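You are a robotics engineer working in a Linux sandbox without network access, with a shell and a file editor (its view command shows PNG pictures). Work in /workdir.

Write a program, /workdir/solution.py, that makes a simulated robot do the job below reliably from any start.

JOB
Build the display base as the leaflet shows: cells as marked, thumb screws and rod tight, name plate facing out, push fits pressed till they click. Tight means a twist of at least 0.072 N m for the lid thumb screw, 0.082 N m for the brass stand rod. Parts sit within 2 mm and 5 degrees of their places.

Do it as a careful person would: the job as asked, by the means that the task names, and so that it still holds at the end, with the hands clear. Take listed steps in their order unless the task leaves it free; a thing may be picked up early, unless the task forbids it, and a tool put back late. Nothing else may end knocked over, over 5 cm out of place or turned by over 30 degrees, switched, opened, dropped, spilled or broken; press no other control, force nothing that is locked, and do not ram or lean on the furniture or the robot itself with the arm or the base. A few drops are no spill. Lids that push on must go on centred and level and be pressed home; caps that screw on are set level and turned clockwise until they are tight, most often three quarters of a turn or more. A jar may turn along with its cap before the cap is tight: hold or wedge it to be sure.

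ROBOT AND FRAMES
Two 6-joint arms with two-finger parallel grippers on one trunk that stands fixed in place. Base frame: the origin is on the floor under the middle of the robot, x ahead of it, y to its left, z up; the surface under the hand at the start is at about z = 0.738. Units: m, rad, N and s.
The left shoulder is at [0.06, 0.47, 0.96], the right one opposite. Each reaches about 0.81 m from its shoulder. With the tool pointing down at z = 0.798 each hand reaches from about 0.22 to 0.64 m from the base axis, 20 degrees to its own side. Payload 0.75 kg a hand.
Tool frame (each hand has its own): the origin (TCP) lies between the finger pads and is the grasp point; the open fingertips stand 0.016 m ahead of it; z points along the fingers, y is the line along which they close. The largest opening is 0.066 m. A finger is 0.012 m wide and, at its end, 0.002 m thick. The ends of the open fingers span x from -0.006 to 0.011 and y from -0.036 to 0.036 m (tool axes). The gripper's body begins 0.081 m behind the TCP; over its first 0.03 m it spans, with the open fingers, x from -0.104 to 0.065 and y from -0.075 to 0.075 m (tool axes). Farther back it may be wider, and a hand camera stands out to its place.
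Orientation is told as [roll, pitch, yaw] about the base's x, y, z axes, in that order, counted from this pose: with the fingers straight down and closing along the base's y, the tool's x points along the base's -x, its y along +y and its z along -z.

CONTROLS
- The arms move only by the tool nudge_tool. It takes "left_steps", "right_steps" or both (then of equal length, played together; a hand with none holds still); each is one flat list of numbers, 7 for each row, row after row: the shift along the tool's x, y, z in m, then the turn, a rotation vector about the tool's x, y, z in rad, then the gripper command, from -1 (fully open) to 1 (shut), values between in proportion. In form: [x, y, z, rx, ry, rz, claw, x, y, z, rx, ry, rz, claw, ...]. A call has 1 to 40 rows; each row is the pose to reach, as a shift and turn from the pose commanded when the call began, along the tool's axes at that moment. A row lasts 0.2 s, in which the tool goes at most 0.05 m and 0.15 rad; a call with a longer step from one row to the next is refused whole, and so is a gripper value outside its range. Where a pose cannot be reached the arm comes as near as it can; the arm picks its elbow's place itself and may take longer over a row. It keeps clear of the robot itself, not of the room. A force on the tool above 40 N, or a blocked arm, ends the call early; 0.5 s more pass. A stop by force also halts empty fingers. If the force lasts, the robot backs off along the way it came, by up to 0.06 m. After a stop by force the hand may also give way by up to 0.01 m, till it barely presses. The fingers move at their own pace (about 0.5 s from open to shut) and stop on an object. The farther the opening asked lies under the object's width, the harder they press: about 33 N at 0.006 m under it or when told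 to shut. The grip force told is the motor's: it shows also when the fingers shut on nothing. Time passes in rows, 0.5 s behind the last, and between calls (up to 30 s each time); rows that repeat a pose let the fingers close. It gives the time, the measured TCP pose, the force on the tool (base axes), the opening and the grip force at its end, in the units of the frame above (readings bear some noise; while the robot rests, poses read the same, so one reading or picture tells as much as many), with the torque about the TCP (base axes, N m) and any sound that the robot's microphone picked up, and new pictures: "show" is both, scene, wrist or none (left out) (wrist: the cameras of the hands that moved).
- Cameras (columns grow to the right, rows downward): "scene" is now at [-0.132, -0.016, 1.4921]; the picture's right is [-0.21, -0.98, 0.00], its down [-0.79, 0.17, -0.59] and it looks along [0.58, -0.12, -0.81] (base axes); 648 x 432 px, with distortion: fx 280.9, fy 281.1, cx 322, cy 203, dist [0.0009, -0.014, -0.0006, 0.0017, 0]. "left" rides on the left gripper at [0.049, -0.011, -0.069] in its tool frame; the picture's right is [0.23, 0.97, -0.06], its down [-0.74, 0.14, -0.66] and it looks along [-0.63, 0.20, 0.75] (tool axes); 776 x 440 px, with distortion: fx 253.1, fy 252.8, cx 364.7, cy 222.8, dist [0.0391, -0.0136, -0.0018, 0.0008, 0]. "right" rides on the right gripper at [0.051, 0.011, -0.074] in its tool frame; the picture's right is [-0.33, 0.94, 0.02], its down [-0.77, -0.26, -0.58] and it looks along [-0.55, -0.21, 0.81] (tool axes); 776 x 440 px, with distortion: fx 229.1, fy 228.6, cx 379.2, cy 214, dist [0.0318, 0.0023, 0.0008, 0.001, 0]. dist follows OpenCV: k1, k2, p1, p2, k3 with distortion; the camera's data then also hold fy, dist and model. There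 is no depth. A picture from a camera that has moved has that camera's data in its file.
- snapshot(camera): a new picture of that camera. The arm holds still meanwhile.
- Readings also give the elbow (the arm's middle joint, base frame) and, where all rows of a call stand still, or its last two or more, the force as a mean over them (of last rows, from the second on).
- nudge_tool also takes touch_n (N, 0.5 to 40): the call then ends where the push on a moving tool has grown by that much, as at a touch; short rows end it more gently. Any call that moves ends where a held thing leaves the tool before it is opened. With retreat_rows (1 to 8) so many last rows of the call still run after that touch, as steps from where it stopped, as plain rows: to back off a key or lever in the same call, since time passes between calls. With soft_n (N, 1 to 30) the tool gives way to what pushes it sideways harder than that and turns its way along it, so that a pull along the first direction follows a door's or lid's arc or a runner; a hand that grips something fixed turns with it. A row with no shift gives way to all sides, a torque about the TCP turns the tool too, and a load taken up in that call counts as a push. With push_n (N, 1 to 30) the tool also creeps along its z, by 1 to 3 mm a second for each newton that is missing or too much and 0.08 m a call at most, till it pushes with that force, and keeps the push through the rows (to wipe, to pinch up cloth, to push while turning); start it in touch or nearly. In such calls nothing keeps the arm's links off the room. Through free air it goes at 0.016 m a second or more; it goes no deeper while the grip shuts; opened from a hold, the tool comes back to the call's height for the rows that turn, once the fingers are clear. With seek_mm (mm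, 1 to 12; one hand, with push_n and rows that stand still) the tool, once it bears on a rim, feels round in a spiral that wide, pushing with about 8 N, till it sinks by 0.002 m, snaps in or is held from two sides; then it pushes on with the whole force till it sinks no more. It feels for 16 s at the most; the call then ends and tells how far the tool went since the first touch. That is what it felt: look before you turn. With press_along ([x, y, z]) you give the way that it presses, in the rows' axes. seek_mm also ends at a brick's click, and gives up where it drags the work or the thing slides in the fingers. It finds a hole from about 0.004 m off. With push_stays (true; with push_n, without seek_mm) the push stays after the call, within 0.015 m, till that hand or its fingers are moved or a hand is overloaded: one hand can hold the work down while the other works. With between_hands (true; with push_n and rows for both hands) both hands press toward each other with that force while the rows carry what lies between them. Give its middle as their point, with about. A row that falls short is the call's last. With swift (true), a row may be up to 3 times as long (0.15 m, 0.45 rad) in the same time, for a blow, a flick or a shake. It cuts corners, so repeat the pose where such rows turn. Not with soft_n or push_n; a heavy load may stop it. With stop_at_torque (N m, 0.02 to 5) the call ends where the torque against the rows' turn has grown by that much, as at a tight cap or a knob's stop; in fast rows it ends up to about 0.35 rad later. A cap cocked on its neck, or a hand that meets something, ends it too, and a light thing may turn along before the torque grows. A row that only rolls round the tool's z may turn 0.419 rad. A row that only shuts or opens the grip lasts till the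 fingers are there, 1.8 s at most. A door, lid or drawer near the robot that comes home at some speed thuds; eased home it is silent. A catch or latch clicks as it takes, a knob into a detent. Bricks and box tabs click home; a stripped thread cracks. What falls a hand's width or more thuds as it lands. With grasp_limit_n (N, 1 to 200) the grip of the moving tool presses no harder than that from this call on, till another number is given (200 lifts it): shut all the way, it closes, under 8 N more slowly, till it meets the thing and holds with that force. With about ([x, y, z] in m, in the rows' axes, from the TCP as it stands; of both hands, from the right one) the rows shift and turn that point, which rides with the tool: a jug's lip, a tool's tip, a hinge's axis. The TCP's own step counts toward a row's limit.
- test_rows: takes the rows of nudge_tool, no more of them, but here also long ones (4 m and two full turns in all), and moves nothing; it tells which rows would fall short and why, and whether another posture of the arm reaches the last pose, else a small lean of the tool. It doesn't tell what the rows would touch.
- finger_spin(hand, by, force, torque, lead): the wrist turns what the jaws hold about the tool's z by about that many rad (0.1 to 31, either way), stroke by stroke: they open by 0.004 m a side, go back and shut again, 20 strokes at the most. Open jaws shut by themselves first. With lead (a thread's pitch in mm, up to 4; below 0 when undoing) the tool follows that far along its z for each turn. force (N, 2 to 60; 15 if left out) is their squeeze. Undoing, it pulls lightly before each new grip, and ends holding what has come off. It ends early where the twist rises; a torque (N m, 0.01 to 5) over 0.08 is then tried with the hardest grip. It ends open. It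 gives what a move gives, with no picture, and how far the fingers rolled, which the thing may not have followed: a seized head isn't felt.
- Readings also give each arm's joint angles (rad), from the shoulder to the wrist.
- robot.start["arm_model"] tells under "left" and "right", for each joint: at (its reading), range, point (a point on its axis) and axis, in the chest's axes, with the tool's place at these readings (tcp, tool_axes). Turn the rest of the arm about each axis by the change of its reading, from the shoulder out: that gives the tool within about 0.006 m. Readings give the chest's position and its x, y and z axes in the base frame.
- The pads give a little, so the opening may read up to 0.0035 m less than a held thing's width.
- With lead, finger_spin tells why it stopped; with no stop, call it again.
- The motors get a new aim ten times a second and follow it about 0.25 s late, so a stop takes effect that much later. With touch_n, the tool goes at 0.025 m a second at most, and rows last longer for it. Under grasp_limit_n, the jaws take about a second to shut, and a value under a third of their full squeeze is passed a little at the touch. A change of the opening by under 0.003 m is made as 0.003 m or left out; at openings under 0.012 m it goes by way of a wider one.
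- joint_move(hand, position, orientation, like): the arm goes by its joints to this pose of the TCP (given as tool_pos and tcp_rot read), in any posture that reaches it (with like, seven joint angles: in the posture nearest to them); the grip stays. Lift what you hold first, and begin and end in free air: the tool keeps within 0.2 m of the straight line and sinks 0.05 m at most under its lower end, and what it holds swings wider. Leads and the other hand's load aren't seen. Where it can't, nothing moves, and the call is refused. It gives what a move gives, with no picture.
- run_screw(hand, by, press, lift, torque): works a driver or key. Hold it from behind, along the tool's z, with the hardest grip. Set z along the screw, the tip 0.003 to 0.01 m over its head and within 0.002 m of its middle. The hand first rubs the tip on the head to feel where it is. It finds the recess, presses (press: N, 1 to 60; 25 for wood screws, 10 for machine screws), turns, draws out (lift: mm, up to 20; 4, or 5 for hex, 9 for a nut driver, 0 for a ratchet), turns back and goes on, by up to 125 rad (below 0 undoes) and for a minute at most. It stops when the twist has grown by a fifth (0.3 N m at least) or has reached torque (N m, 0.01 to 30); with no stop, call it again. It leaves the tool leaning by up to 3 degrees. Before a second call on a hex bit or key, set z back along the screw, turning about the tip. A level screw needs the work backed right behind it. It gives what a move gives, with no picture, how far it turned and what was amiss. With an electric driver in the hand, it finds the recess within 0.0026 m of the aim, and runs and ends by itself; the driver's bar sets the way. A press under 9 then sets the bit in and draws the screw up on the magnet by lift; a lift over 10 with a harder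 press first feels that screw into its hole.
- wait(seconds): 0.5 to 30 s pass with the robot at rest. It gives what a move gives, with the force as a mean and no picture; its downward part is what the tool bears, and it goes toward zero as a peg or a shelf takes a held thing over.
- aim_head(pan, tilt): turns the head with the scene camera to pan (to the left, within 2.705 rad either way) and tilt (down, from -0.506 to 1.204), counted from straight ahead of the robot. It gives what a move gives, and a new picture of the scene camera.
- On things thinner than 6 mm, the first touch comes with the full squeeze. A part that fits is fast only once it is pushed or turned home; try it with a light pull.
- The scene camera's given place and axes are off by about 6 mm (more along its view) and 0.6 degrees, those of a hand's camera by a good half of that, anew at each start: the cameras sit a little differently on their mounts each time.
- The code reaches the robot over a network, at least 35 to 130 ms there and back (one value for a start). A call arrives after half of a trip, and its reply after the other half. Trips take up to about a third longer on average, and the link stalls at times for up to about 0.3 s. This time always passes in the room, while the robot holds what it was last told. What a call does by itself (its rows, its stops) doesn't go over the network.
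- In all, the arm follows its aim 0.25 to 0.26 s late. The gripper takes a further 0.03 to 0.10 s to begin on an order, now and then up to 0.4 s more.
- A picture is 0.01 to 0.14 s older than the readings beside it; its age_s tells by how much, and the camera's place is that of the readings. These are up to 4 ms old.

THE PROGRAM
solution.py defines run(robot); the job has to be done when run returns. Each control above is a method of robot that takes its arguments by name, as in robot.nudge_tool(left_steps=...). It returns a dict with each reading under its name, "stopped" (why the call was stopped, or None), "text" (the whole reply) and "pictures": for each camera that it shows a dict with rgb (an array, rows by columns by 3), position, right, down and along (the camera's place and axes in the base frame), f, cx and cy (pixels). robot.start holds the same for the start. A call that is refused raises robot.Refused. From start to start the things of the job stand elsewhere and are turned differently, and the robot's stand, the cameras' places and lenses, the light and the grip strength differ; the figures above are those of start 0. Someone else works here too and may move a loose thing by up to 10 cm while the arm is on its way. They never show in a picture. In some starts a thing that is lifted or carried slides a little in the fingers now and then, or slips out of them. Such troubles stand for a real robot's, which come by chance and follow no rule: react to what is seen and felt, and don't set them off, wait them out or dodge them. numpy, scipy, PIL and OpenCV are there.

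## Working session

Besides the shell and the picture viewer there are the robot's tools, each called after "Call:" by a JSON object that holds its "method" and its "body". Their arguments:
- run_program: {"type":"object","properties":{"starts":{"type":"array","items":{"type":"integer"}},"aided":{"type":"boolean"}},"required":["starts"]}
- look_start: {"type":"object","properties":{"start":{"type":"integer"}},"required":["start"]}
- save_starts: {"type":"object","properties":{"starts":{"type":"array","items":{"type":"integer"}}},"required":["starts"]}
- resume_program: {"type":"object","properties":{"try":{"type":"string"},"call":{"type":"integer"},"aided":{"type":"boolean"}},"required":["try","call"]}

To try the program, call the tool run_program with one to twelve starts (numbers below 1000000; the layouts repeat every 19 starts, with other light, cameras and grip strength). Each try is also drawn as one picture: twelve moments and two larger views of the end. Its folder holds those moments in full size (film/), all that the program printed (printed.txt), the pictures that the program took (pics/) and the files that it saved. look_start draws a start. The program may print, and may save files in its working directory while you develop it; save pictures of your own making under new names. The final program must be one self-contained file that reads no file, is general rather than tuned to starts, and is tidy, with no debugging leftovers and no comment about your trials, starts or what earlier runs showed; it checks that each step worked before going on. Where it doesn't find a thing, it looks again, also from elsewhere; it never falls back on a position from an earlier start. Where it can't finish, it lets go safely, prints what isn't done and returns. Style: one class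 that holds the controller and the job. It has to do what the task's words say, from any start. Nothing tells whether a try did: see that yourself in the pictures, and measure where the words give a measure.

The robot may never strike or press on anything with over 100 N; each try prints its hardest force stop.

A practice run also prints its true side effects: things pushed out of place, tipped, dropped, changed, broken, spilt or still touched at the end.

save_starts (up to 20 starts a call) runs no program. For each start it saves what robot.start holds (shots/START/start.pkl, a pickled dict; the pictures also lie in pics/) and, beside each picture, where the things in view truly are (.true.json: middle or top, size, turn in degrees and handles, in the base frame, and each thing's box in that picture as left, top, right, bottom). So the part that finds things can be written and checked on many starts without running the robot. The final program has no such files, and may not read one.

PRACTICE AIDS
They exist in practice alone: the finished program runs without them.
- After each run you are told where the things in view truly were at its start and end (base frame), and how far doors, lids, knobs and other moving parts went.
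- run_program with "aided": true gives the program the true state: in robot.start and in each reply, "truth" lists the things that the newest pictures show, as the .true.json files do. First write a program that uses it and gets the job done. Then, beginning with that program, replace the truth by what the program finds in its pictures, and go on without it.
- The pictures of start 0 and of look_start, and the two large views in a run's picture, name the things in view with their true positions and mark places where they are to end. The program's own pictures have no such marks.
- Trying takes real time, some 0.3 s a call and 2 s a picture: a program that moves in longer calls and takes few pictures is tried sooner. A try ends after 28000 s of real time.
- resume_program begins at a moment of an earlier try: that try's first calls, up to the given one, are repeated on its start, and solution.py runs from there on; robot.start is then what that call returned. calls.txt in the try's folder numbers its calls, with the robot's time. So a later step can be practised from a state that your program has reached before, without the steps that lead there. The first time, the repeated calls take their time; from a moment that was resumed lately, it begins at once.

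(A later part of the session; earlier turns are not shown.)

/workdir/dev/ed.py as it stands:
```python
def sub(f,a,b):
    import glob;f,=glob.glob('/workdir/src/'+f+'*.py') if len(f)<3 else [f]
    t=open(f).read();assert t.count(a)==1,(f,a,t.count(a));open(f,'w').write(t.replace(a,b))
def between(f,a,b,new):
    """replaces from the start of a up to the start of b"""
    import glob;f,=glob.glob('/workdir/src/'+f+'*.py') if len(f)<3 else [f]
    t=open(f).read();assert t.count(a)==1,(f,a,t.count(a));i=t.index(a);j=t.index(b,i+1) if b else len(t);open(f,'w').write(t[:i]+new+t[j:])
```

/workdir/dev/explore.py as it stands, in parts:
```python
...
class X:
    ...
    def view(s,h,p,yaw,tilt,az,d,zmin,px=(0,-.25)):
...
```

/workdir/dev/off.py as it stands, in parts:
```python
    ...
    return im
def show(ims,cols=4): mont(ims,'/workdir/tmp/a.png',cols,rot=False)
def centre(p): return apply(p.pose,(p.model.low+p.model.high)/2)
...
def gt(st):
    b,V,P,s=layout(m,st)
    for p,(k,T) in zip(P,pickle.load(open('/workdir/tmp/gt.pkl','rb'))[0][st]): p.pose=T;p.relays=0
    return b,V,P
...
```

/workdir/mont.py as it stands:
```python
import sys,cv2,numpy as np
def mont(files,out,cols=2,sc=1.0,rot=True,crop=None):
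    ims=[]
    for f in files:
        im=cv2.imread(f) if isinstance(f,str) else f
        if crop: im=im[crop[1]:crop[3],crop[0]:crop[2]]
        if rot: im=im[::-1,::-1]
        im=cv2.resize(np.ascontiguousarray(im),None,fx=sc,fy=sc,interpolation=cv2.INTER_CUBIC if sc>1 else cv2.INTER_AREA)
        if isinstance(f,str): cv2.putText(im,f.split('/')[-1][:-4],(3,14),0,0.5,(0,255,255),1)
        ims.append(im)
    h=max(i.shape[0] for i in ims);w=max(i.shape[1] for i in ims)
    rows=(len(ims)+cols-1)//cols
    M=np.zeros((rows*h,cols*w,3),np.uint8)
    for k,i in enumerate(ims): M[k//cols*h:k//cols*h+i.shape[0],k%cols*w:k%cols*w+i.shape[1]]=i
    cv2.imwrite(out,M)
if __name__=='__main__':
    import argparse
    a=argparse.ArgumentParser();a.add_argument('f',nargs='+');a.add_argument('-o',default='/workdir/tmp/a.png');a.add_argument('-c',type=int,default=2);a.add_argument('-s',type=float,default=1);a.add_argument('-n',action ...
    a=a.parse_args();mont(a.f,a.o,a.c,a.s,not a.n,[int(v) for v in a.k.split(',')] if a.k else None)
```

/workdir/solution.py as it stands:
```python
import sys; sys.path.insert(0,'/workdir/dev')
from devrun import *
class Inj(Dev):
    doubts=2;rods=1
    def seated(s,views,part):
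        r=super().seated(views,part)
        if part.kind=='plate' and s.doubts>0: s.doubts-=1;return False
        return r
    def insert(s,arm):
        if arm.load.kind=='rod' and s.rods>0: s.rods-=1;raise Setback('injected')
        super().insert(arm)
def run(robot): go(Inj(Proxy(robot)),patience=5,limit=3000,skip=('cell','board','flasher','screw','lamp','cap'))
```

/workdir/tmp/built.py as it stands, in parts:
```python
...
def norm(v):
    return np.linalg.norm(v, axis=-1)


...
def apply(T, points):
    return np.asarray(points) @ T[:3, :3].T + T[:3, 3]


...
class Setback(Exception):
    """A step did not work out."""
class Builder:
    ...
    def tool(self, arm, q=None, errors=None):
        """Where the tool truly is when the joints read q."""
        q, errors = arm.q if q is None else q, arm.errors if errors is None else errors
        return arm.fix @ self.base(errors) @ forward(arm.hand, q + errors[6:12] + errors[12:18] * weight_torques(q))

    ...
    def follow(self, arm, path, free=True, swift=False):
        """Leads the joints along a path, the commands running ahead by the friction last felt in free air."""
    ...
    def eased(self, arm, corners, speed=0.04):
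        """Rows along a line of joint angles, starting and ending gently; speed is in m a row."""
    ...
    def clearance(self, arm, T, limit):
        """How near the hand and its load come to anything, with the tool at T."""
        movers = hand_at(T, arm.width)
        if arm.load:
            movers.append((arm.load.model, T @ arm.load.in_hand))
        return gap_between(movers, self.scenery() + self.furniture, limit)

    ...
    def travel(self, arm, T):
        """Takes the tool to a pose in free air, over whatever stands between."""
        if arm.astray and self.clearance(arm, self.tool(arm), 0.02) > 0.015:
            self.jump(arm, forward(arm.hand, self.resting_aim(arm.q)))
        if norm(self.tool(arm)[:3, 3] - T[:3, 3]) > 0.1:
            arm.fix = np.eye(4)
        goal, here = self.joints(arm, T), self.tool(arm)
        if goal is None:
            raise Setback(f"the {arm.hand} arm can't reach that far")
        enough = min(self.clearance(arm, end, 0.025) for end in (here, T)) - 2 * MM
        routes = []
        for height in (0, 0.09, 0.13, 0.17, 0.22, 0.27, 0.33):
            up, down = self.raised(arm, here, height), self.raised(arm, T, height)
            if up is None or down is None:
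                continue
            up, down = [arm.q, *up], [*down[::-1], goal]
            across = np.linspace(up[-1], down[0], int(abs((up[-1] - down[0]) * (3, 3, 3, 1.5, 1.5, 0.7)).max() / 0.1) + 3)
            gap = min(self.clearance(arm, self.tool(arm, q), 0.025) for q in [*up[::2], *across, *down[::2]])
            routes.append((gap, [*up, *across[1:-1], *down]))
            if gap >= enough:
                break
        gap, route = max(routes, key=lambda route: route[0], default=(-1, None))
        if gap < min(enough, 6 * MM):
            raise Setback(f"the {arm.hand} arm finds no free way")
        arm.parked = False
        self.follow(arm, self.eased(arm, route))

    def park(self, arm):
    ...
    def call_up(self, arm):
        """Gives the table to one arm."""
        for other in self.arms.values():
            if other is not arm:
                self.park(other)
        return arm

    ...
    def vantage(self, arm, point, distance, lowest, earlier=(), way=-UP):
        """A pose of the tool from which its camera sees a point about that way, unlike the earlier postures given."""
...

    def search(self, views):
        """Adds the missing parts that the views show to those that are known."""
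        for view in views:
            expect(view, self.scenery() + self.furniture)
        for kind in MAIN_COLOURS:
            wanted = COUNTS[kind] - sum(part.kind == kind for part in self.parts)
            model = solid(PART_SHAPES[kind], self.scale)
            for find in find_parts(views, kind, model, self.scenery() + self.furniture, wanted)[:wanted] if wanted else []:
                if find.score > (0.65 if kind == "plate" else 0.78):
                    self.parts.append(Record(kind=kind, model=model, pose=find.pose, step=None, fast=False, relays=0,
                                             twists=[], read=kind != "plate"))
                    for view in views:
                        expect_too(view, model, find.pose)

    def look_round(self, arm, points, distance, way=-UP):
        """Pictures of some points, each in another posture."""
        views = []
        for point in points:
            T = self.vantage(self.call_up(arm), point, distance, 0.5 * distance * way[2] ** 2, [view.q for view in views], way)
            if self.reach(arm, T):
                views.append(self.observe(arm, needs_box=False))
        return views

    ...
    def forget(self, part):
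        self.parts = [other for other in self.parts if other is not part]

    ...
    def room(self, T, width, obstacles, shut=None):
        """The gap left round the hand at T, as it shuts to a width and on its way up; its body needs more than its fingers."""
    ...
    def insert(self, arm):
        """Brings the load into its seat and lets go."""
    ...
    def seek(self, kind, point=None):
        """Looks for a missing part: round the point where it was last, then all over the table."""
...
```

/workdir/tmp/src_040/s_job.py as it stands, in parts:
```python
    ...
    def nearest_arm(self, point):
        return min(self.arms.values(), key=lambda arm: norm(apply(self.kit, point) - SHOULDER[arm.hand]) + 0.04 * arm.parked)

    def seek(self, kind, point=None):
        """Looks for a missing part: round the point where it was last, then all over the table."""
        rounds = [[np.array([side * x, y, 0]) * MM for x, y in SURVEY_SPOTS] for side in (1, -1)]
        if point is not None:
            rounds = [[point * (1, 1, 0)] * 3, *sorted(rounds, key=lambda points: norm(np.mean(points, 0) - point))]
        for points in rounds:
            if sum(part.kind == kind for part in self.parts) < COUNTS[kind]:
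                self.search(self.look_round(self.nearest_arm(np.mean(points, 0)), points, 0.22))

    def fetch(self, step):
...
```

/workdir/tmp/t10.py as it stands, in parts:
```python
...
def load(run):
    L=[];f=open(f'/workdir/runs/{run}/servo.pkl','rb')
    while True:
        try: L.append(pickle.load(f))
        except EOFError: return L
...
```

```bash
cd /workdir && export OMP_NUM_THREADS=1 OPENBLAS_NUM_THREADS=1; PYTHONPATH=dev python - <<'E'
from ed import *
sub('m','''        """Takes the tool to a pose in free air, over whatever stands between."""''','''        """Takes the tool to a pose in free air, over whatever stands between; away from its ends the way needs more room."""''')
sub('m','''            gap = min(self.clearance(arm, self.tool(arm, q), 0.025) for q in [*up[::2], *across, *down[::2]])
            routes.append((gap, [*up, *across[1:-1], *down]))
            if gap >= enough:
                break
        gap, route = max(routes, key=lambda route: route[0], default=(-1, None))
        if gap < min(enough, 6 * MM):
            raise Setback(f"the {arm.hand} arm finds no free way")
        arm.parked = False
        self.follow(arm, self.eased(arm, route))
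''','''            poses = np.array([self.tool(arm, q) for q in [*across, *up[::2], *down[::2]]])
            gaps = np.array([self.clearance(arm, P, 0.025) for P in poses])
            away = np.minimum(*(norm((poses - end)[:, :3, 3]) for end in (here, T))) * (np.arange(len(poses)) < len(across))
            if gaps.min() >= min(enough, 6 * MM):
                routes.append(((gaps - np.minimum(enough + 0.3 * away, 0.023)).min(), [*up, *across[1:-1], *down]))
                if routes[-1][0] >= 0:
                    break
        if not routes:
            raise Setback(f"the {arm.hand} arm finds no free way")
        arm.parked = False
        self.follow(arm, self.eased(arm, max(routes, key=lambda route: route[0])[1]))
''')
sub('n','''    def search(self, views):
        """Adds the missing parts that the views show to those that are known."""''','''    def search(self, views, last=None):
        """Adds the missing parts that the views show to those that are known; less proof will do where one was last."""''')
sub('n','''                if find.score > (0.65 if kind == "plate" else 0.78):
''','''                expected = last is not None and norm((apply(find.pose, model.middle) - last)[:2]) < 0.03
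                if find.score > (0.65 if kind == "plate" else 0.7 if expected else 0.78):
''')
sub('s','''        for points in rounds:
            if sum(part.kind == kind for part in self.parts) < COUNTS[kind]:
                self.search(self.look_round(self.nearest_arm(np.mean(points, 0)), points, 0.22))
''','''        for points in rounds:
            if sum(part.kind == kind for part in self.parts) < COUNTS[kind]:
                self.search(self.look_round(self.nearest_arm(np.mean(points, 0)), points, 0.22), point)
''')
sub('n','''        """Pictures of some points, each in another posture."""
        views = []
        for point in points:
            T = self.vantage(self.call_up(arm), point, distance, 0.5 * distance * way[2] ** 2, [view.q for view in views], way)
''','''        """Pictures of some points, each in another posture; while the tall rod is missing the hand keeps above its top."""
        views, lowest = [], 0.5 * distance * way[2] ** 2
        if not any(part.kind == "rod" for part in self.parts):
            distance, lowest = 0.26, 0.19
        for point in points:
            T = self.vantage(self.call_up(arm), point, distance, lowest, [view.q for view in views], way)
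''')
E
grep -n "def recover" -A 12 src/s_job.py
```

```text
90:    def recover(self, stubborn):
91-        """Frees the hands and looks anew at the part in work; one that stubbornly won't click will be taken out again."""
92-        self.free_hands()
93-        part = self.in_work
94-        if not part or part.fast:
95-            return
96-        if not part.step or (stubborn and part.kind in PRESSES) or not self.seated(self.inspect(part), part):
97-            self.forget(part)
98-            self.seek(part.kind, apply(part.pose, part.model.middle))
99-
100-    def build(self):
101-        """Works through the leaflet; after a setback the step is taken up again from what the cameras then show."""
102-        setbacks, upset = {}, False
```

```bash
cd /workdir && export OMP_NUM_THREADS=1 OPENBLAS_NUM_THREADS=1; PYTHONPATH=dev python - <<'E'
from ed import *
sub('n','''    def look_round(self, arm, points, distance, way=-UP):
        """Pictures of some points, each in another posture; while the tall rod is missing the hand keeps above its top."""
        views, lowest = [], 0.5 * distance * way[2] ** 2
        if not any(part.kind == "rod" for part in self.parts):
            distance, lowest = 0.26, 0.19
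''','''    def look_round(self, arm, points, distance, way=-UP, lowest=0.0):
        """Pictures of some points, each in another posture."""
        views, lowest = [], max(lowest, 0.5 * distance * way[2] ** 2)
''')
sub('s','''        for points in rounds:
            if sum(part.kind == kind for part in self.parts) < COUNTS[kind]:
                self.search(self.look_round(self.nearest_arm(np.mean(points, 0)), points, 0.22), point)
''','''        distance, lowest = (0.26, 0.19) if kind == "rod" else (0.22, 0)
        for points in rounds:
            if sum(part.kind == kind for part in self.parts) < COUNTS[kind]:
                self.search(self.look_round(self.nearest_arm(np.mean(points, 0)), points, distance, lowest=lowest), point)
''')
sub('s','''            self.forget(part)
            self.seek(part.kind, apply''','''            if part.kind == "rod":
                self.call_up(None)
            self.forget(part)
            self.seek(part.kind, apply''')
sub('m','''        """Gives the table to one arm."""''','''        """Gives the table to one arm, or to none."""''')
E
cat dev/mock.py | head -60; cat tmp/u4.py
```

```text
from hooks import *
NAMES={'base lid':'lid','name plate':'plate','battery cell':'cell','dimmer board':'board','flasher module':'flasher','lid thumb screw':'screw','dimmer cap':'cap','uplight lamp':'lamp','brass stand rod':'rod','hull mount':'mount'}
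def truths(st):
    L=[]
    for c in ('scene','left','right'):
        for t in json.load(open(f'/workdir/shots/{st%19}/pics/000_{c}.true.json'))['things']:
            if not any(t['name']==u['name'] and t['centre']==u['centre'] for u in L): L.append(t)
    return L
def true_kit(m,L):
    tr={t['name']:t for t in L};b=tr['display base box']
    return m.pose(m.rz(b['yaw']*m.DEG),(*b['centre'][:2],b['foot_top_z'][0])),tr['display base board']['size'][0]/.8
def true_parts(m,L,s):
    K,_=true_kit(m,L);out=[];np=m.np
    for t in L:
        k=NAMES.get(t['name'])
        if not k: continue
        mod=m.solid(m.PART_SHAPES[k],s);R=m.rz(t['yaw']*m.DEG)
        if k=='cell': R=R@m.ry(np.pi/2)
        elif t['tilt']>50: R=R@m.rz(np.pi/2)@m.ry(np.pi/2)
        out.append(m.Record(kind=k,model=mod,pose=m.inv(K)@m.pose(R,t['centre'])@m.pose(p=-(mod.low+mod.high)/2),tilt=t['tilt'],seat=None))
    return out
def mock(m,st):
    L=truths(st);b=m.Builder(m.Record(start=pickle.load(open(f'/workdir/shots/{st}/start.pkl','rb'))));b.kit,s=true_kit(m,L);b.set_scale(s)
    b.parts=true_parts(m,L,s);v=m.make_view(b.robot.start['pictures']['scene']);b.furniture=m.find_leaflet(m.moved_view(v,m.inv(m.find_kit(v)[0])));return b
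def load_run(m,run,name='survey'):
    np=m.np;b=m.Builder.__new__(m.Builder);d=pickle.load(open(f'/workdir/runs/{run}/state_{name}.pkl','rb'));d.pop('_truth');vars(b).update(d);b.set_scale(b.scale)
    V=pickle.load(open(f'/workdir/runs/{run}/views.pkl','rb'))
    for v in V: v.rgb=v.rgb.astype(np.float32);v.log=np.log(v.rgb+12);v.arm=b.arms[v.arm]
    return b,V

def survey_run(st): return {0:'007',13:'007'}.get(st,'011' if st<10 else '012')+f'_start{st}'
def layout(m,st):
    b,V=load_run(m,survey_run(st));L=truths(st);K,s=true_kit(m,L);return b,V,true_parts(m,L,s),s
import sys;sys.path.insert(0,'/workdir/dev')
from off import *
def desc(b,p,plan): return f"{plan.arm.hand[0]}{plan.cost:.1f}"+','.join(f"{round(math.asin(b.grasp_pose(plan.grasp,S,0)[2,0])/DEG):+d}" for S in (plan.start,plan.end))
for st in map(int,sys.argv[1:]):
    b,V,P=gt(st);b.parts=P;t=time.time();out=[]
    for a in b.arms.values(): a.fix=np.eye(4)
    for p in P: p.step=None
    for step in STEPS:
        s=''
        for k in range(4):
            c=[(pl.cost,i,pl,p) for i,p in enumerate(b.loose(step.kind)) if (pl:=b.route(p,b.goal(step)))]
            if not c: s+='NONE';p=(b.loose(step.kind)+[None])[0];break
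            _,_,pl,p=min(c);s+=desc(b,p,pl)
            if pl.final: break
            s+='>';p.pose=pl.end
        if p: p.pose=b.goal(step);p.step=step
        out.append(step.kind[:2]+':'+s)
    print(st,*out,'%.0fs'%(time.time()-t),flush=True)
```

```bash
cd /workdir && cat src/*.py > solution.py && python -c "import solution" && wc solution.py
```

```text
  2136  14991 118423 solution.py
```

Call:
{"method": "run_program", "body": {"starts": [83,100]}}

```text
start 83: the program ran to its end; ended at 1653 s after 737 calls; force stops 0; side effects: none; picture: runs/041_start83/film.png
truly, at the start (base frame, m): base lid middle [0.537, -0.292, 0.749], turned -79.0 degrees; name plate middle [0.357, -0.325, 0.752], turned 89.0 degrees; battery cell middle [0.349, 0.171, 0.747], turned 68.0 degrees; battery cell middle [0.449, 0.161, 0.747], turned -153.0 degrees; battery cell middle [0.488, 0.272, 0.747], turned -175.0 degrees; dimmer board middle [0.408, 0.318, 0.756], turned 16.0 degrees; flasher module middle [0.42, 0.086, 0.745], turned -58.0 degrees; lid thumb screw middle [0.34, -0.236, 0.748], turned 113.0 degrees; lid thumb screw middle [0.419, -0.257, 0.748], turned 0.0 degrees; dimmer cap middle [0.585, 0.342, 0.739], turned -8.0 degrees; uplight lamp middle [0.393, -0.145, 0.75], turned -127.0 degrees; uplight lamp middle [0.462, -0.373, 0.75], turned -66.0 degrees; brass stand rod middle [0.533, 0.272, 0.808], turned 70.0 degrees; hull mount middle [0.586, 0.054, 0.754], turned 21.0 degrees; display base box middle [0.492, -0.067, 0.757], turned -89.0 degrees; display base board middle [0.472, -0.068, 0.749], turned -89.0 degrees
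truly, at the end (base frame, m): base lid middle [0.487, -0.06, 0.778], turned -86.0 degrees; name plate middle [0.392, -0.003, 0.742], turned -176.0 degrees; dimmer board middle [0.489, -0.1, 0.77], turned -86.0 degrees; lid thumb screw middle [0.492, -0.14, 0.774], turned 20.0 degrees; dimmer cap middle [0.474, -0.106, 0.783], turned 40.0 degrees; uplight lamp middle [0.515, -0.007, 0.784], turned -168.0 degrees; uplight lamp middle [0.522, -0.108, 0.784], turned -28.0 degrees; brass stand rod middle [0.536, 0.274, 0.808], turned 70.0 degrees; hull mount middle [0.589, 0.057, 0.754], turned 21.0 degrees; yellow duster middle [0.441, -0.648, 0.75], its own corners [[0.518, -0.582, 0.732], [0.536, -0.692, 0.732], [0.424, -0.607, 0.771], [0.383, -0.539, 0.733]], 23% lying open
Setback: the fingers missed the plate
Setback: no plate is found that a hand can take
Setback: no plate is found that a hand can take
Setback: no plate is found that a hand can take
Setback: no plate is found that a hand can take
Setback: no plate is found that a hand can take
Setback: no plate is found that a hand can take
Setback: no plate is found that a hand can take
Setback: no plate is found that a hand can take
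Not done: plate, rod, mount

start 100: the program ran to its end; ended at 1840 s after 841 calls; force stops 0; side effects: none; picture: runs/041_start100/film.png
truly, at the start (base frame, m): base lid middle [0.534, -0.235, 0.76], turned -78.0 degrees; name plate middle [0.363, -0.309, 0.763], turned 85.0 degrees; battery cell middle [0.312, 0.19, 0.758], turned 122.0 degrees; battery cell middle [0.494, 0.224, 0.758], turned 55.0 degrees; battery cell middle [0.322, 0.369, 0.75], turned -121.0 degrees; dimmer board middle [0.416, 0.254, 0.772], turned 134.0 degrees; flasher module middle [0.452, 0.222, 0.757], turned 75.0 degrees; lid thumb screw middle [0.43, -0.313, 0.759], turned 83.0 degrees; lid thumb screw middle [0.355, -0.25, 0.759], turned 13.0 degrees; dimmer cap middle [0.423, -0.351, 0.759], turned 180.0 degrees; uplight lamp middle [0.356, -0.187, 0.762], turned -179.0 degrees; uplight lamp middle [0.458, 0.123, 0.762], turned -22.0 degrees; brass stand rod middle [0.493, 0.289, 0.818], turned -85.0 degrees; hull mount middle [0.545, 0.315, 0.765], turned 72.0 degrees; display base box middle [0.473, -0.045, 0.768], turned -85.0 degrees; display base board middle [0.454, -0.046, 0.76], turned -85.0 degrees
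truly, at the end (base frame, m): base lid middle [0.464, -0.047, 0.788], turned -85.0 degrees; name plate middle [0.423, -0.015, 0.796], turned -85.0 degrees; lid thumb screw middle [0.458, 0.031, 0.784], turned 82.0 degrees; lid thumb screw middle [0.471, -0.126, 0.784], turned 116.0 degrees; dimmer cap middle [0.453, -0.092, 0.793], turned -155.0 degrees; uplight lamp middle [0.499, -0.094, 0.795], turned 61.0 degrees; uplight lamp middle [0.49, 0.005, 0.795], turned 151.0 degrees; brass stand rod middle [0.464, -0.047, 0.837], turned -75.0 degrees; hull mount middle [0.464, -0.047, 0.906], turned -3.0 degrees; yellow duster middle [0.46, -0.628, 0.762], its own corners [[0.533, -0.556, 0.744], [0.558, -0.666, 0.744], [0.441, -0.587, 0.783], [0.395, -0.522, 0.745]], 23% lying open
Setback: the plate does not sit in its place
The display base is built.
```

View /workdir/runs/041_start83/film.png

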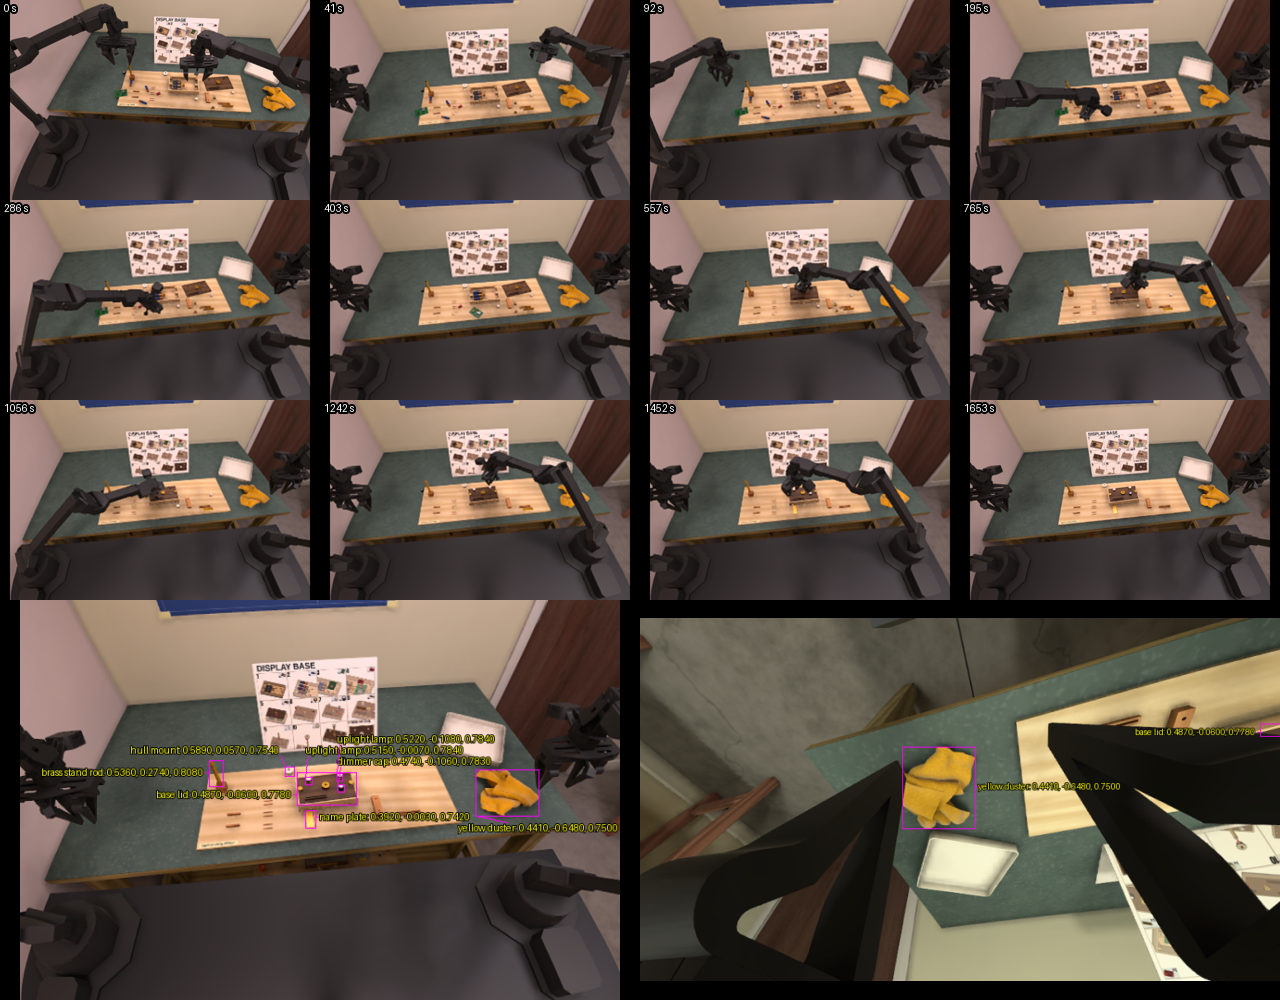

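```bash
cd /workdir && ls runs/041_start83 runs/041_start83/pics | head -20; ls runs/041_start83/pics | wc -l; sed -n '480,500p' runs/041_start83/calls.txt | cut -c1-200; export OMP_NUM_THREADS=1 OPENBLAS_NUM_THREADS=1; python tmp/u4.py 7
```

```text
runs/041_start83:
calls.txt
film
film.png
pics
printed.txt
solution.py

runs/041_start83/pics:
000_left.json
000_left.png
000_right.json
000_right.png
000_scene.json
000_scene.png
003_scene.json
003_scene.png
005_right.json
005_right.png
008_right.json
354
480 1041.3 s nudge_tool
481 1042.5 s nudge_tool
482 1047.2 s nudge_tool
483 1048.4 s nudge_tool
484 1054.3 s nudge_tool
485 1054.4 s snapshot
486 1056.2 s nudge_tool
487 1057.4 s nudge_tool
488 1062.1 s nudge_tool
489 1063.3 s nudge_tool
490 1069.3 s nudge_tool
491 1069.4 s snapshot
492 1071.2 s nudge_tool
493 1075.9 s nudge_tool
494 1077.1 s nudge_tool
495 1083.1 s nudge_tool
496 1083.1 s snapshot
497 1084.9 s nudge_tool
498 1089.6 s nudge_tool
499 1090.8 s nudge_tool
500 1096.8 s nudge_tool
7 ce:l0.6+15,+15 ce:l0.8+23,+22 ce:l2.0+16,+15>r0.7-22,-22 bo:l0.7+0,+0>r0.0+0,+0 fl:r1.0+22,+22 li:r0.1-8,-7 sc:r1.7+45,-45 sc:r1.8+36,-52 la:r0.4-20,-22 la:r0.0+0,+0 ca:l1.3+37,+38 pl:r0.1-8,-7 ro:l1.0-30,-30 mo:l1.0-37,-38 39s
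```

```bash
cd /workdir && cat > dev/pics.py <<'E'
"""pics.py RUN from to [cols] : the program's own pictures, small"""
import sys,glob,cv2,os,numpy as np
sys.path.insert(0,'/workdir');from mont import mont
ims=[]
for f in sorted(glob.glob(f'/workdir/runs/{sys.argv[1]}/pics/*.png'),key=lambda f:int(os.path.basename(f).split('_')[0])):
    n=int(os.path.basename(f).split('_')[0])
    if int(sys.argv[2])<=n<=int(sys.argv[3]):
        im=cv2.imread(f)[:260,230:540][::-1,::-1].copy();cv2.putText(im,os.path.basename(f)[:-4],(3,13),0,.45,(0,255,255),1);ims.append(im)
mont(ims,'/workdir/tmp/a.png',int(sys.argv[4]) if len(sys.argv)>4 else 5,rot=False);print(len(ims))
E
python dev/pics.py 041_start83 670 740
```

```text
21
```

View /workdir/tmp/a.png

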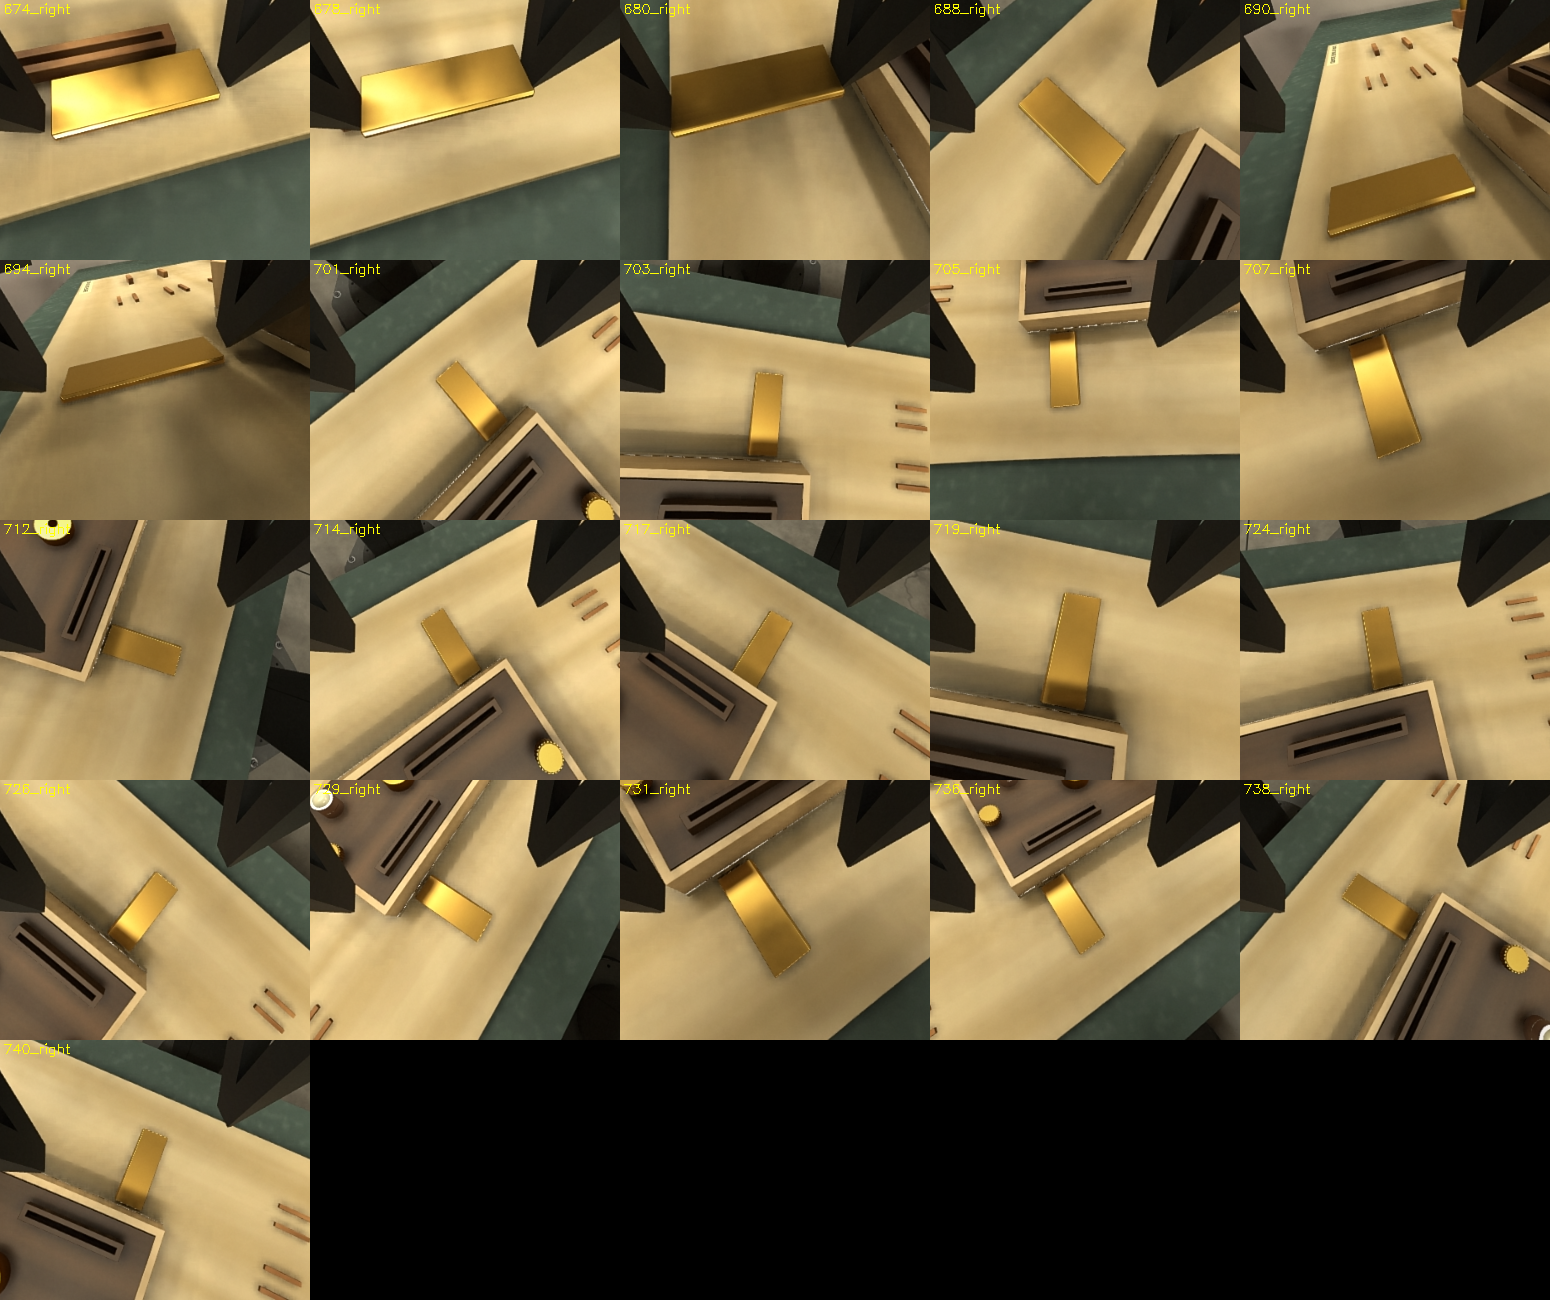

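```bash
cd /workdir && ls runs/041_start83/film; python - <<'E'
import cv2,glob,sys
sys.path.insert(0,'/workdir');from mont import mont
ims=[]
for f in sorted(glob.glob('runs/041_start83/film/*.png'))[:12]:
    im=cv2.imread(f);h,w=im.shape[:2];im=im[int(.36*h):int(.62*h),int(.55*w):int(.82*w)];im=cv2.resize(im,None,fx=380/im.shape[1],fy=380/im.shape[1],interpolation=cv2.INTER_CUBIC);cv2.putText(im,f[-14:],(3,13),0,.45,(0,255,255),1);ims.append(im)
mont(ims,'tmp/b.png',4,rot=False)
E
awk '$2>540 && $2<780' runs/041_start83/calls.txt | sed -n '1p;$p'; awk '$2>1280 && $2<1420' runs/041_start83/calls.txt | sed -n '1p;$p'
```

```text
00_0s.png
01_41s.png
02_92s.png
03_195s.png
04_286s.png
05_403s.png
06_557s.png
07_765s.png
08_1056s.png
09_1242s.png
10_1452s.png
11_1653s.png
246 540.4 s nudge_tool
365 779.2 s nudge_tool
587 1284.3 s nudge_tool
653 1418.9 s snapshot
```

View /workdir/tmp/b.png

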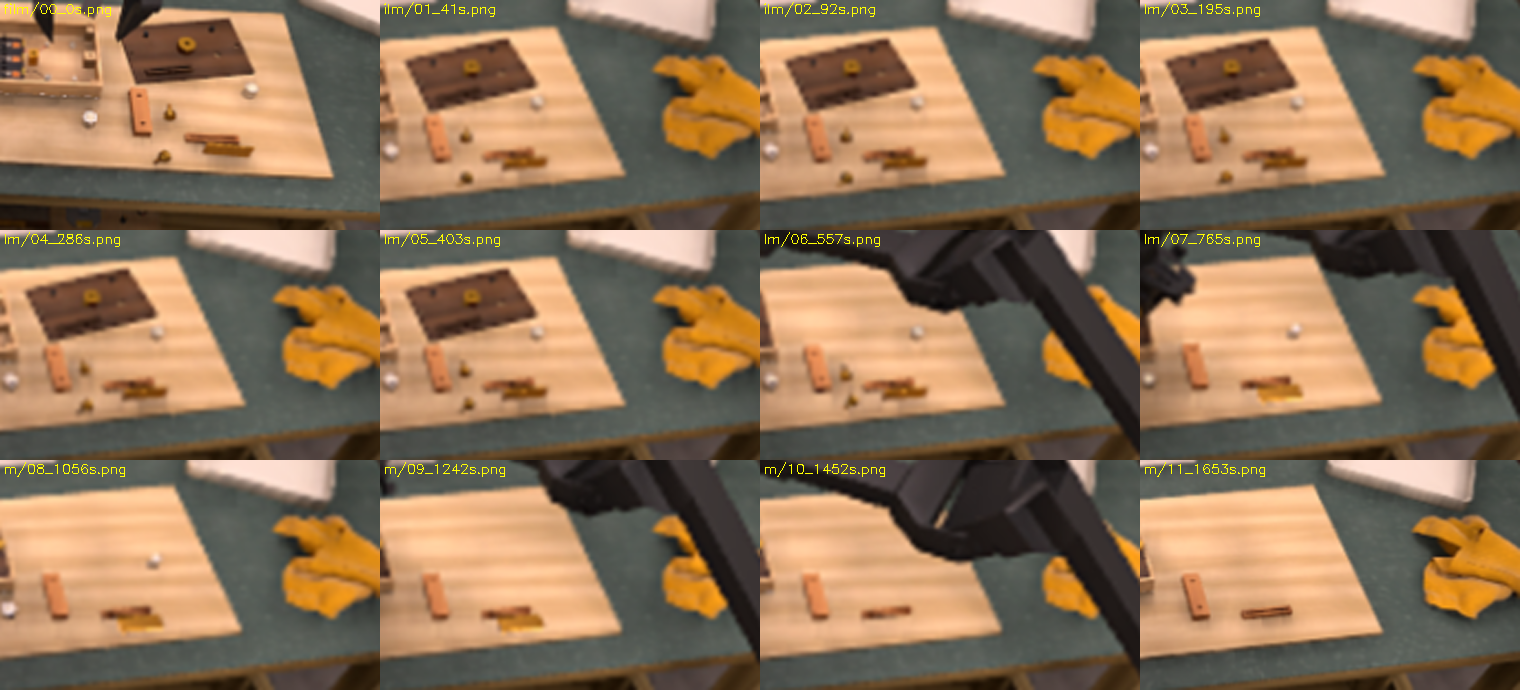

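```bash
cd /workdir && python - <<'E'
import glob,re
for d in sorted(glob.glob('runs/0[234]*')):
    try: L=open(d+'/log.txt').read().splitlines()
    except: continue
    for i,l in enumerate(L):
        if 'PICK plate' in l and re.search(r'\] -\d\.\d tilt',l):
            nxt=[re.sub(' +',' ',x)[:60] for x in L[i+1:i+60] if re.search('grip 0|SETBACK|REPLAN|ENTERED',x)][:3]
            print(d[5:],re.sub(' +',' ',l)[:110],nxt)
E
export OMP_NUM_THREADS=1; python - <<'E'
import sys;sys.path.insert(0,'/workdir/dev')
from off import *
G=pickle.load(open('/workdir/tmp/gt.pkl','rb'))[0]
for st in range(19):
    P=dict(G[st]);print(st,'plate',P['plate'][:3,3]*1e3,round(math.atan2(P['plate'][1,0],P['plate'][0,0])/DEG),'screws',[(T[:2,3]*1e3).round().tolist() for k,T in G[st] if k=='screw'])
E
python dev/pics.py 041_start83 255 330 6
```

```text
036_start21 [565] PICK plate right cost 8.14 False [ 0. 0. 15.1] -2.5 tilt [0, 0] at [ 242.7 -140.1 1.1] ['[574] grip 0.0 -> 57.4 32.7', '[593] grip 0.0 -> 57.4 33.1']
036_start21 [585] PICK plate right cost 6.03 False [ 0. 0. 15.1] -4.5 tilt [-45, 45] at [ -61.2 -111.1 1.3] ['[593] grip 0.0 -> 57.4 33.1', '[615] grip 0.0 -> 57.0 33.2']
036_start21 [607] PICK plate right cost 11.98 False [ 0. 0. 15.1] -2.5 tilt [-1, 0] at [ -80.4 -117.3 -0. ] ['[615] grip 0.0 -> 57.0 33.2', '[634] grip 0.0 -> 57.0 32.9']
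036_start21 [626] PICK plate right cost 7.71 False [ 0. 0. 15.1] -4.5 tilt [-45, 45] at [ -66. -109.2 2.2] ['[634] grip 0.0 -> 57.0 32.9', '[656] grip 0.0 -> 0.0 25.7', '[656] SETBACK the fingers missed the plate pick<fetch<place<']
036_start21 [647] PICK plate left cost 13.05 False [ 0. 0. 15.1] -4.5 tilt [44, -45] at [ -58.9 -119.3 22.2] ['[656] grip 0.0 -> 0.0 25.7', '[656] SETBACK the fingers missed the plate pick<fetch<place<', '[678] grip 0.0 -> 0.0 25.6']
036_start21 [669] PICK plate left cost 9.05 False [ 0. 0. 15.1] -4.5 tilt [-51, 38] at [ -59.2 -119.7 21.9] ['[678] grip 0.0 -> 0.0 25.6', '[678] SETBACK the fingers missed the plate pick<fetch<place<', '[693] REPLAN']
036_start21 [691] PICK plate left cost 9.16 False [ 0. 0. 15.1] -4.5 tilt [45, -45] at [ -55.9 -148.8 20.7] ['[693] REPLAN', '[700] grip 0.0 -> 57.0 32.8', '[720] grip 0.0 -> 57.0 33.0']
036_start21 [693] PICK plate left cost 9.22 False [ 0. 0. 15.1] -4.5 tilt [-49, 45] at [ -58.7 -148.3 20.5] ['[700] grip 0.0 -> 57.0 32.8', '[720] grip 0.0 -> 57.0 33.0']
036_start21 [711] PICK plate right cost 4.73 True [ 0. 0. 15.1] -4.5 tilt [-31, 60] at [ -66.9 -116.9 1.7] ['[720] grip 0.0 -> 57.0 33.0', '[734] ENTERED True [-0.7 0.9 -1.1 -5.3 0.2 0. ] TRUE [-34.6 ', '[750] grip 0.0 -> 10.1 32.9']
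036_start25 [532] PICK plate right cost 7.14 False [ 0. 0. 14.8] -2.5 tilt [-1, 0] at [ 225.5 -121.7 1.3] ['[541] grip 0.0 -> 56.2 33.2', '[562] grip 0.0 -> 56.2 33.0']
036_start25 [552] PICK plate right cost 3.84 True [ 0. 0. 14.8] -2.5 tilt [-45, 45] at [-131.5 -119.8 3.3] ['[562] grip 0.0 -> 56.2 33.0', '[578] ENTERED True [ -0.3 -1.8 -3.9 -11.5 0.3 0. ] TRUE [-35']
0 plate [ 230.51 -135.95    0.7 ] 169 screws [[256.0, -67.0], [169.0, -111.0]]
1 plate [ 223.03 -106.86    0.48] 175 screws [[125.0, -87.0], [-149.0, -14.0]]
2 plate [ 237.12 -139.6     0.7 ] 165 screws [[199.0, -36.0], [167.0, -146.0]]
3 plate [ 232.1  -124.78   -0.06] 173 screws [[121.0, -105.0], [191.0, -143.0]]
4 plate [ 246.59 -134.97    0.09] 161 screws [[319.0, -56.0], [300.0, -164.0]]
5 plate [ 254.52 -132.61    0.98] 170 screws [[266.0, -55.0], [206.0, -134.0]]
6 plate [ 226.14 -122.98    0.01] -173 screws [[291.0, -107.0], [260.0, -158.0]]
7 plate [ 255.29 -140.47    0.38] 178 screws [[156.0, -163.0], [189.0, -65.0]]
8 plate [ 218.01 -124.67    0.07] -169 screws [[-180.0, -16.0], [176.0, -94.0]]
9 plate [ 227.83 -110.91   -0.79] -180 screws [[326.0, -22.0], [189.0, -150.0]]
10 plate [ 236.39 -121.29    0.85] -180 screws [[337.0, 21.0], [218.0, -143.0]]
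11 plate [ 227.75 -111.11   -0.26] -180 screws [[243.0, -67.0], [165.0, -135.0]]
12 plate [234.07 -99.15   0.1 ] 171 screws [[166.0, -138.0], [333.0, -71.0]]
13 plate [ 237.46 -116.24   -0.47] 180 screws [[350.0, -104.0], [205.0, -85.0]]
14 plate [222.38 -86.95   0.27] 167 screws [[312.0, -50.0], [271.0, -136.0]]
15 plate [ 227.26 -120.35   -0.92] -176 screws [[228.0, -89.0], [107.0, 15.0]]
16 plate [ 239.37 -129.74   -0.84] 175 screws [[30.0, -172.0], [211.0, -62.0]]
17 plate [ 239.2  -116.51   -0.52] 180 screws [[202.0, -90.0], [175.0, -124.0]]
18 plate [ 255.25 -126.66   -1.19] 169 screws [[105.0, -152.0], [285.0, -35.0]]
18
```

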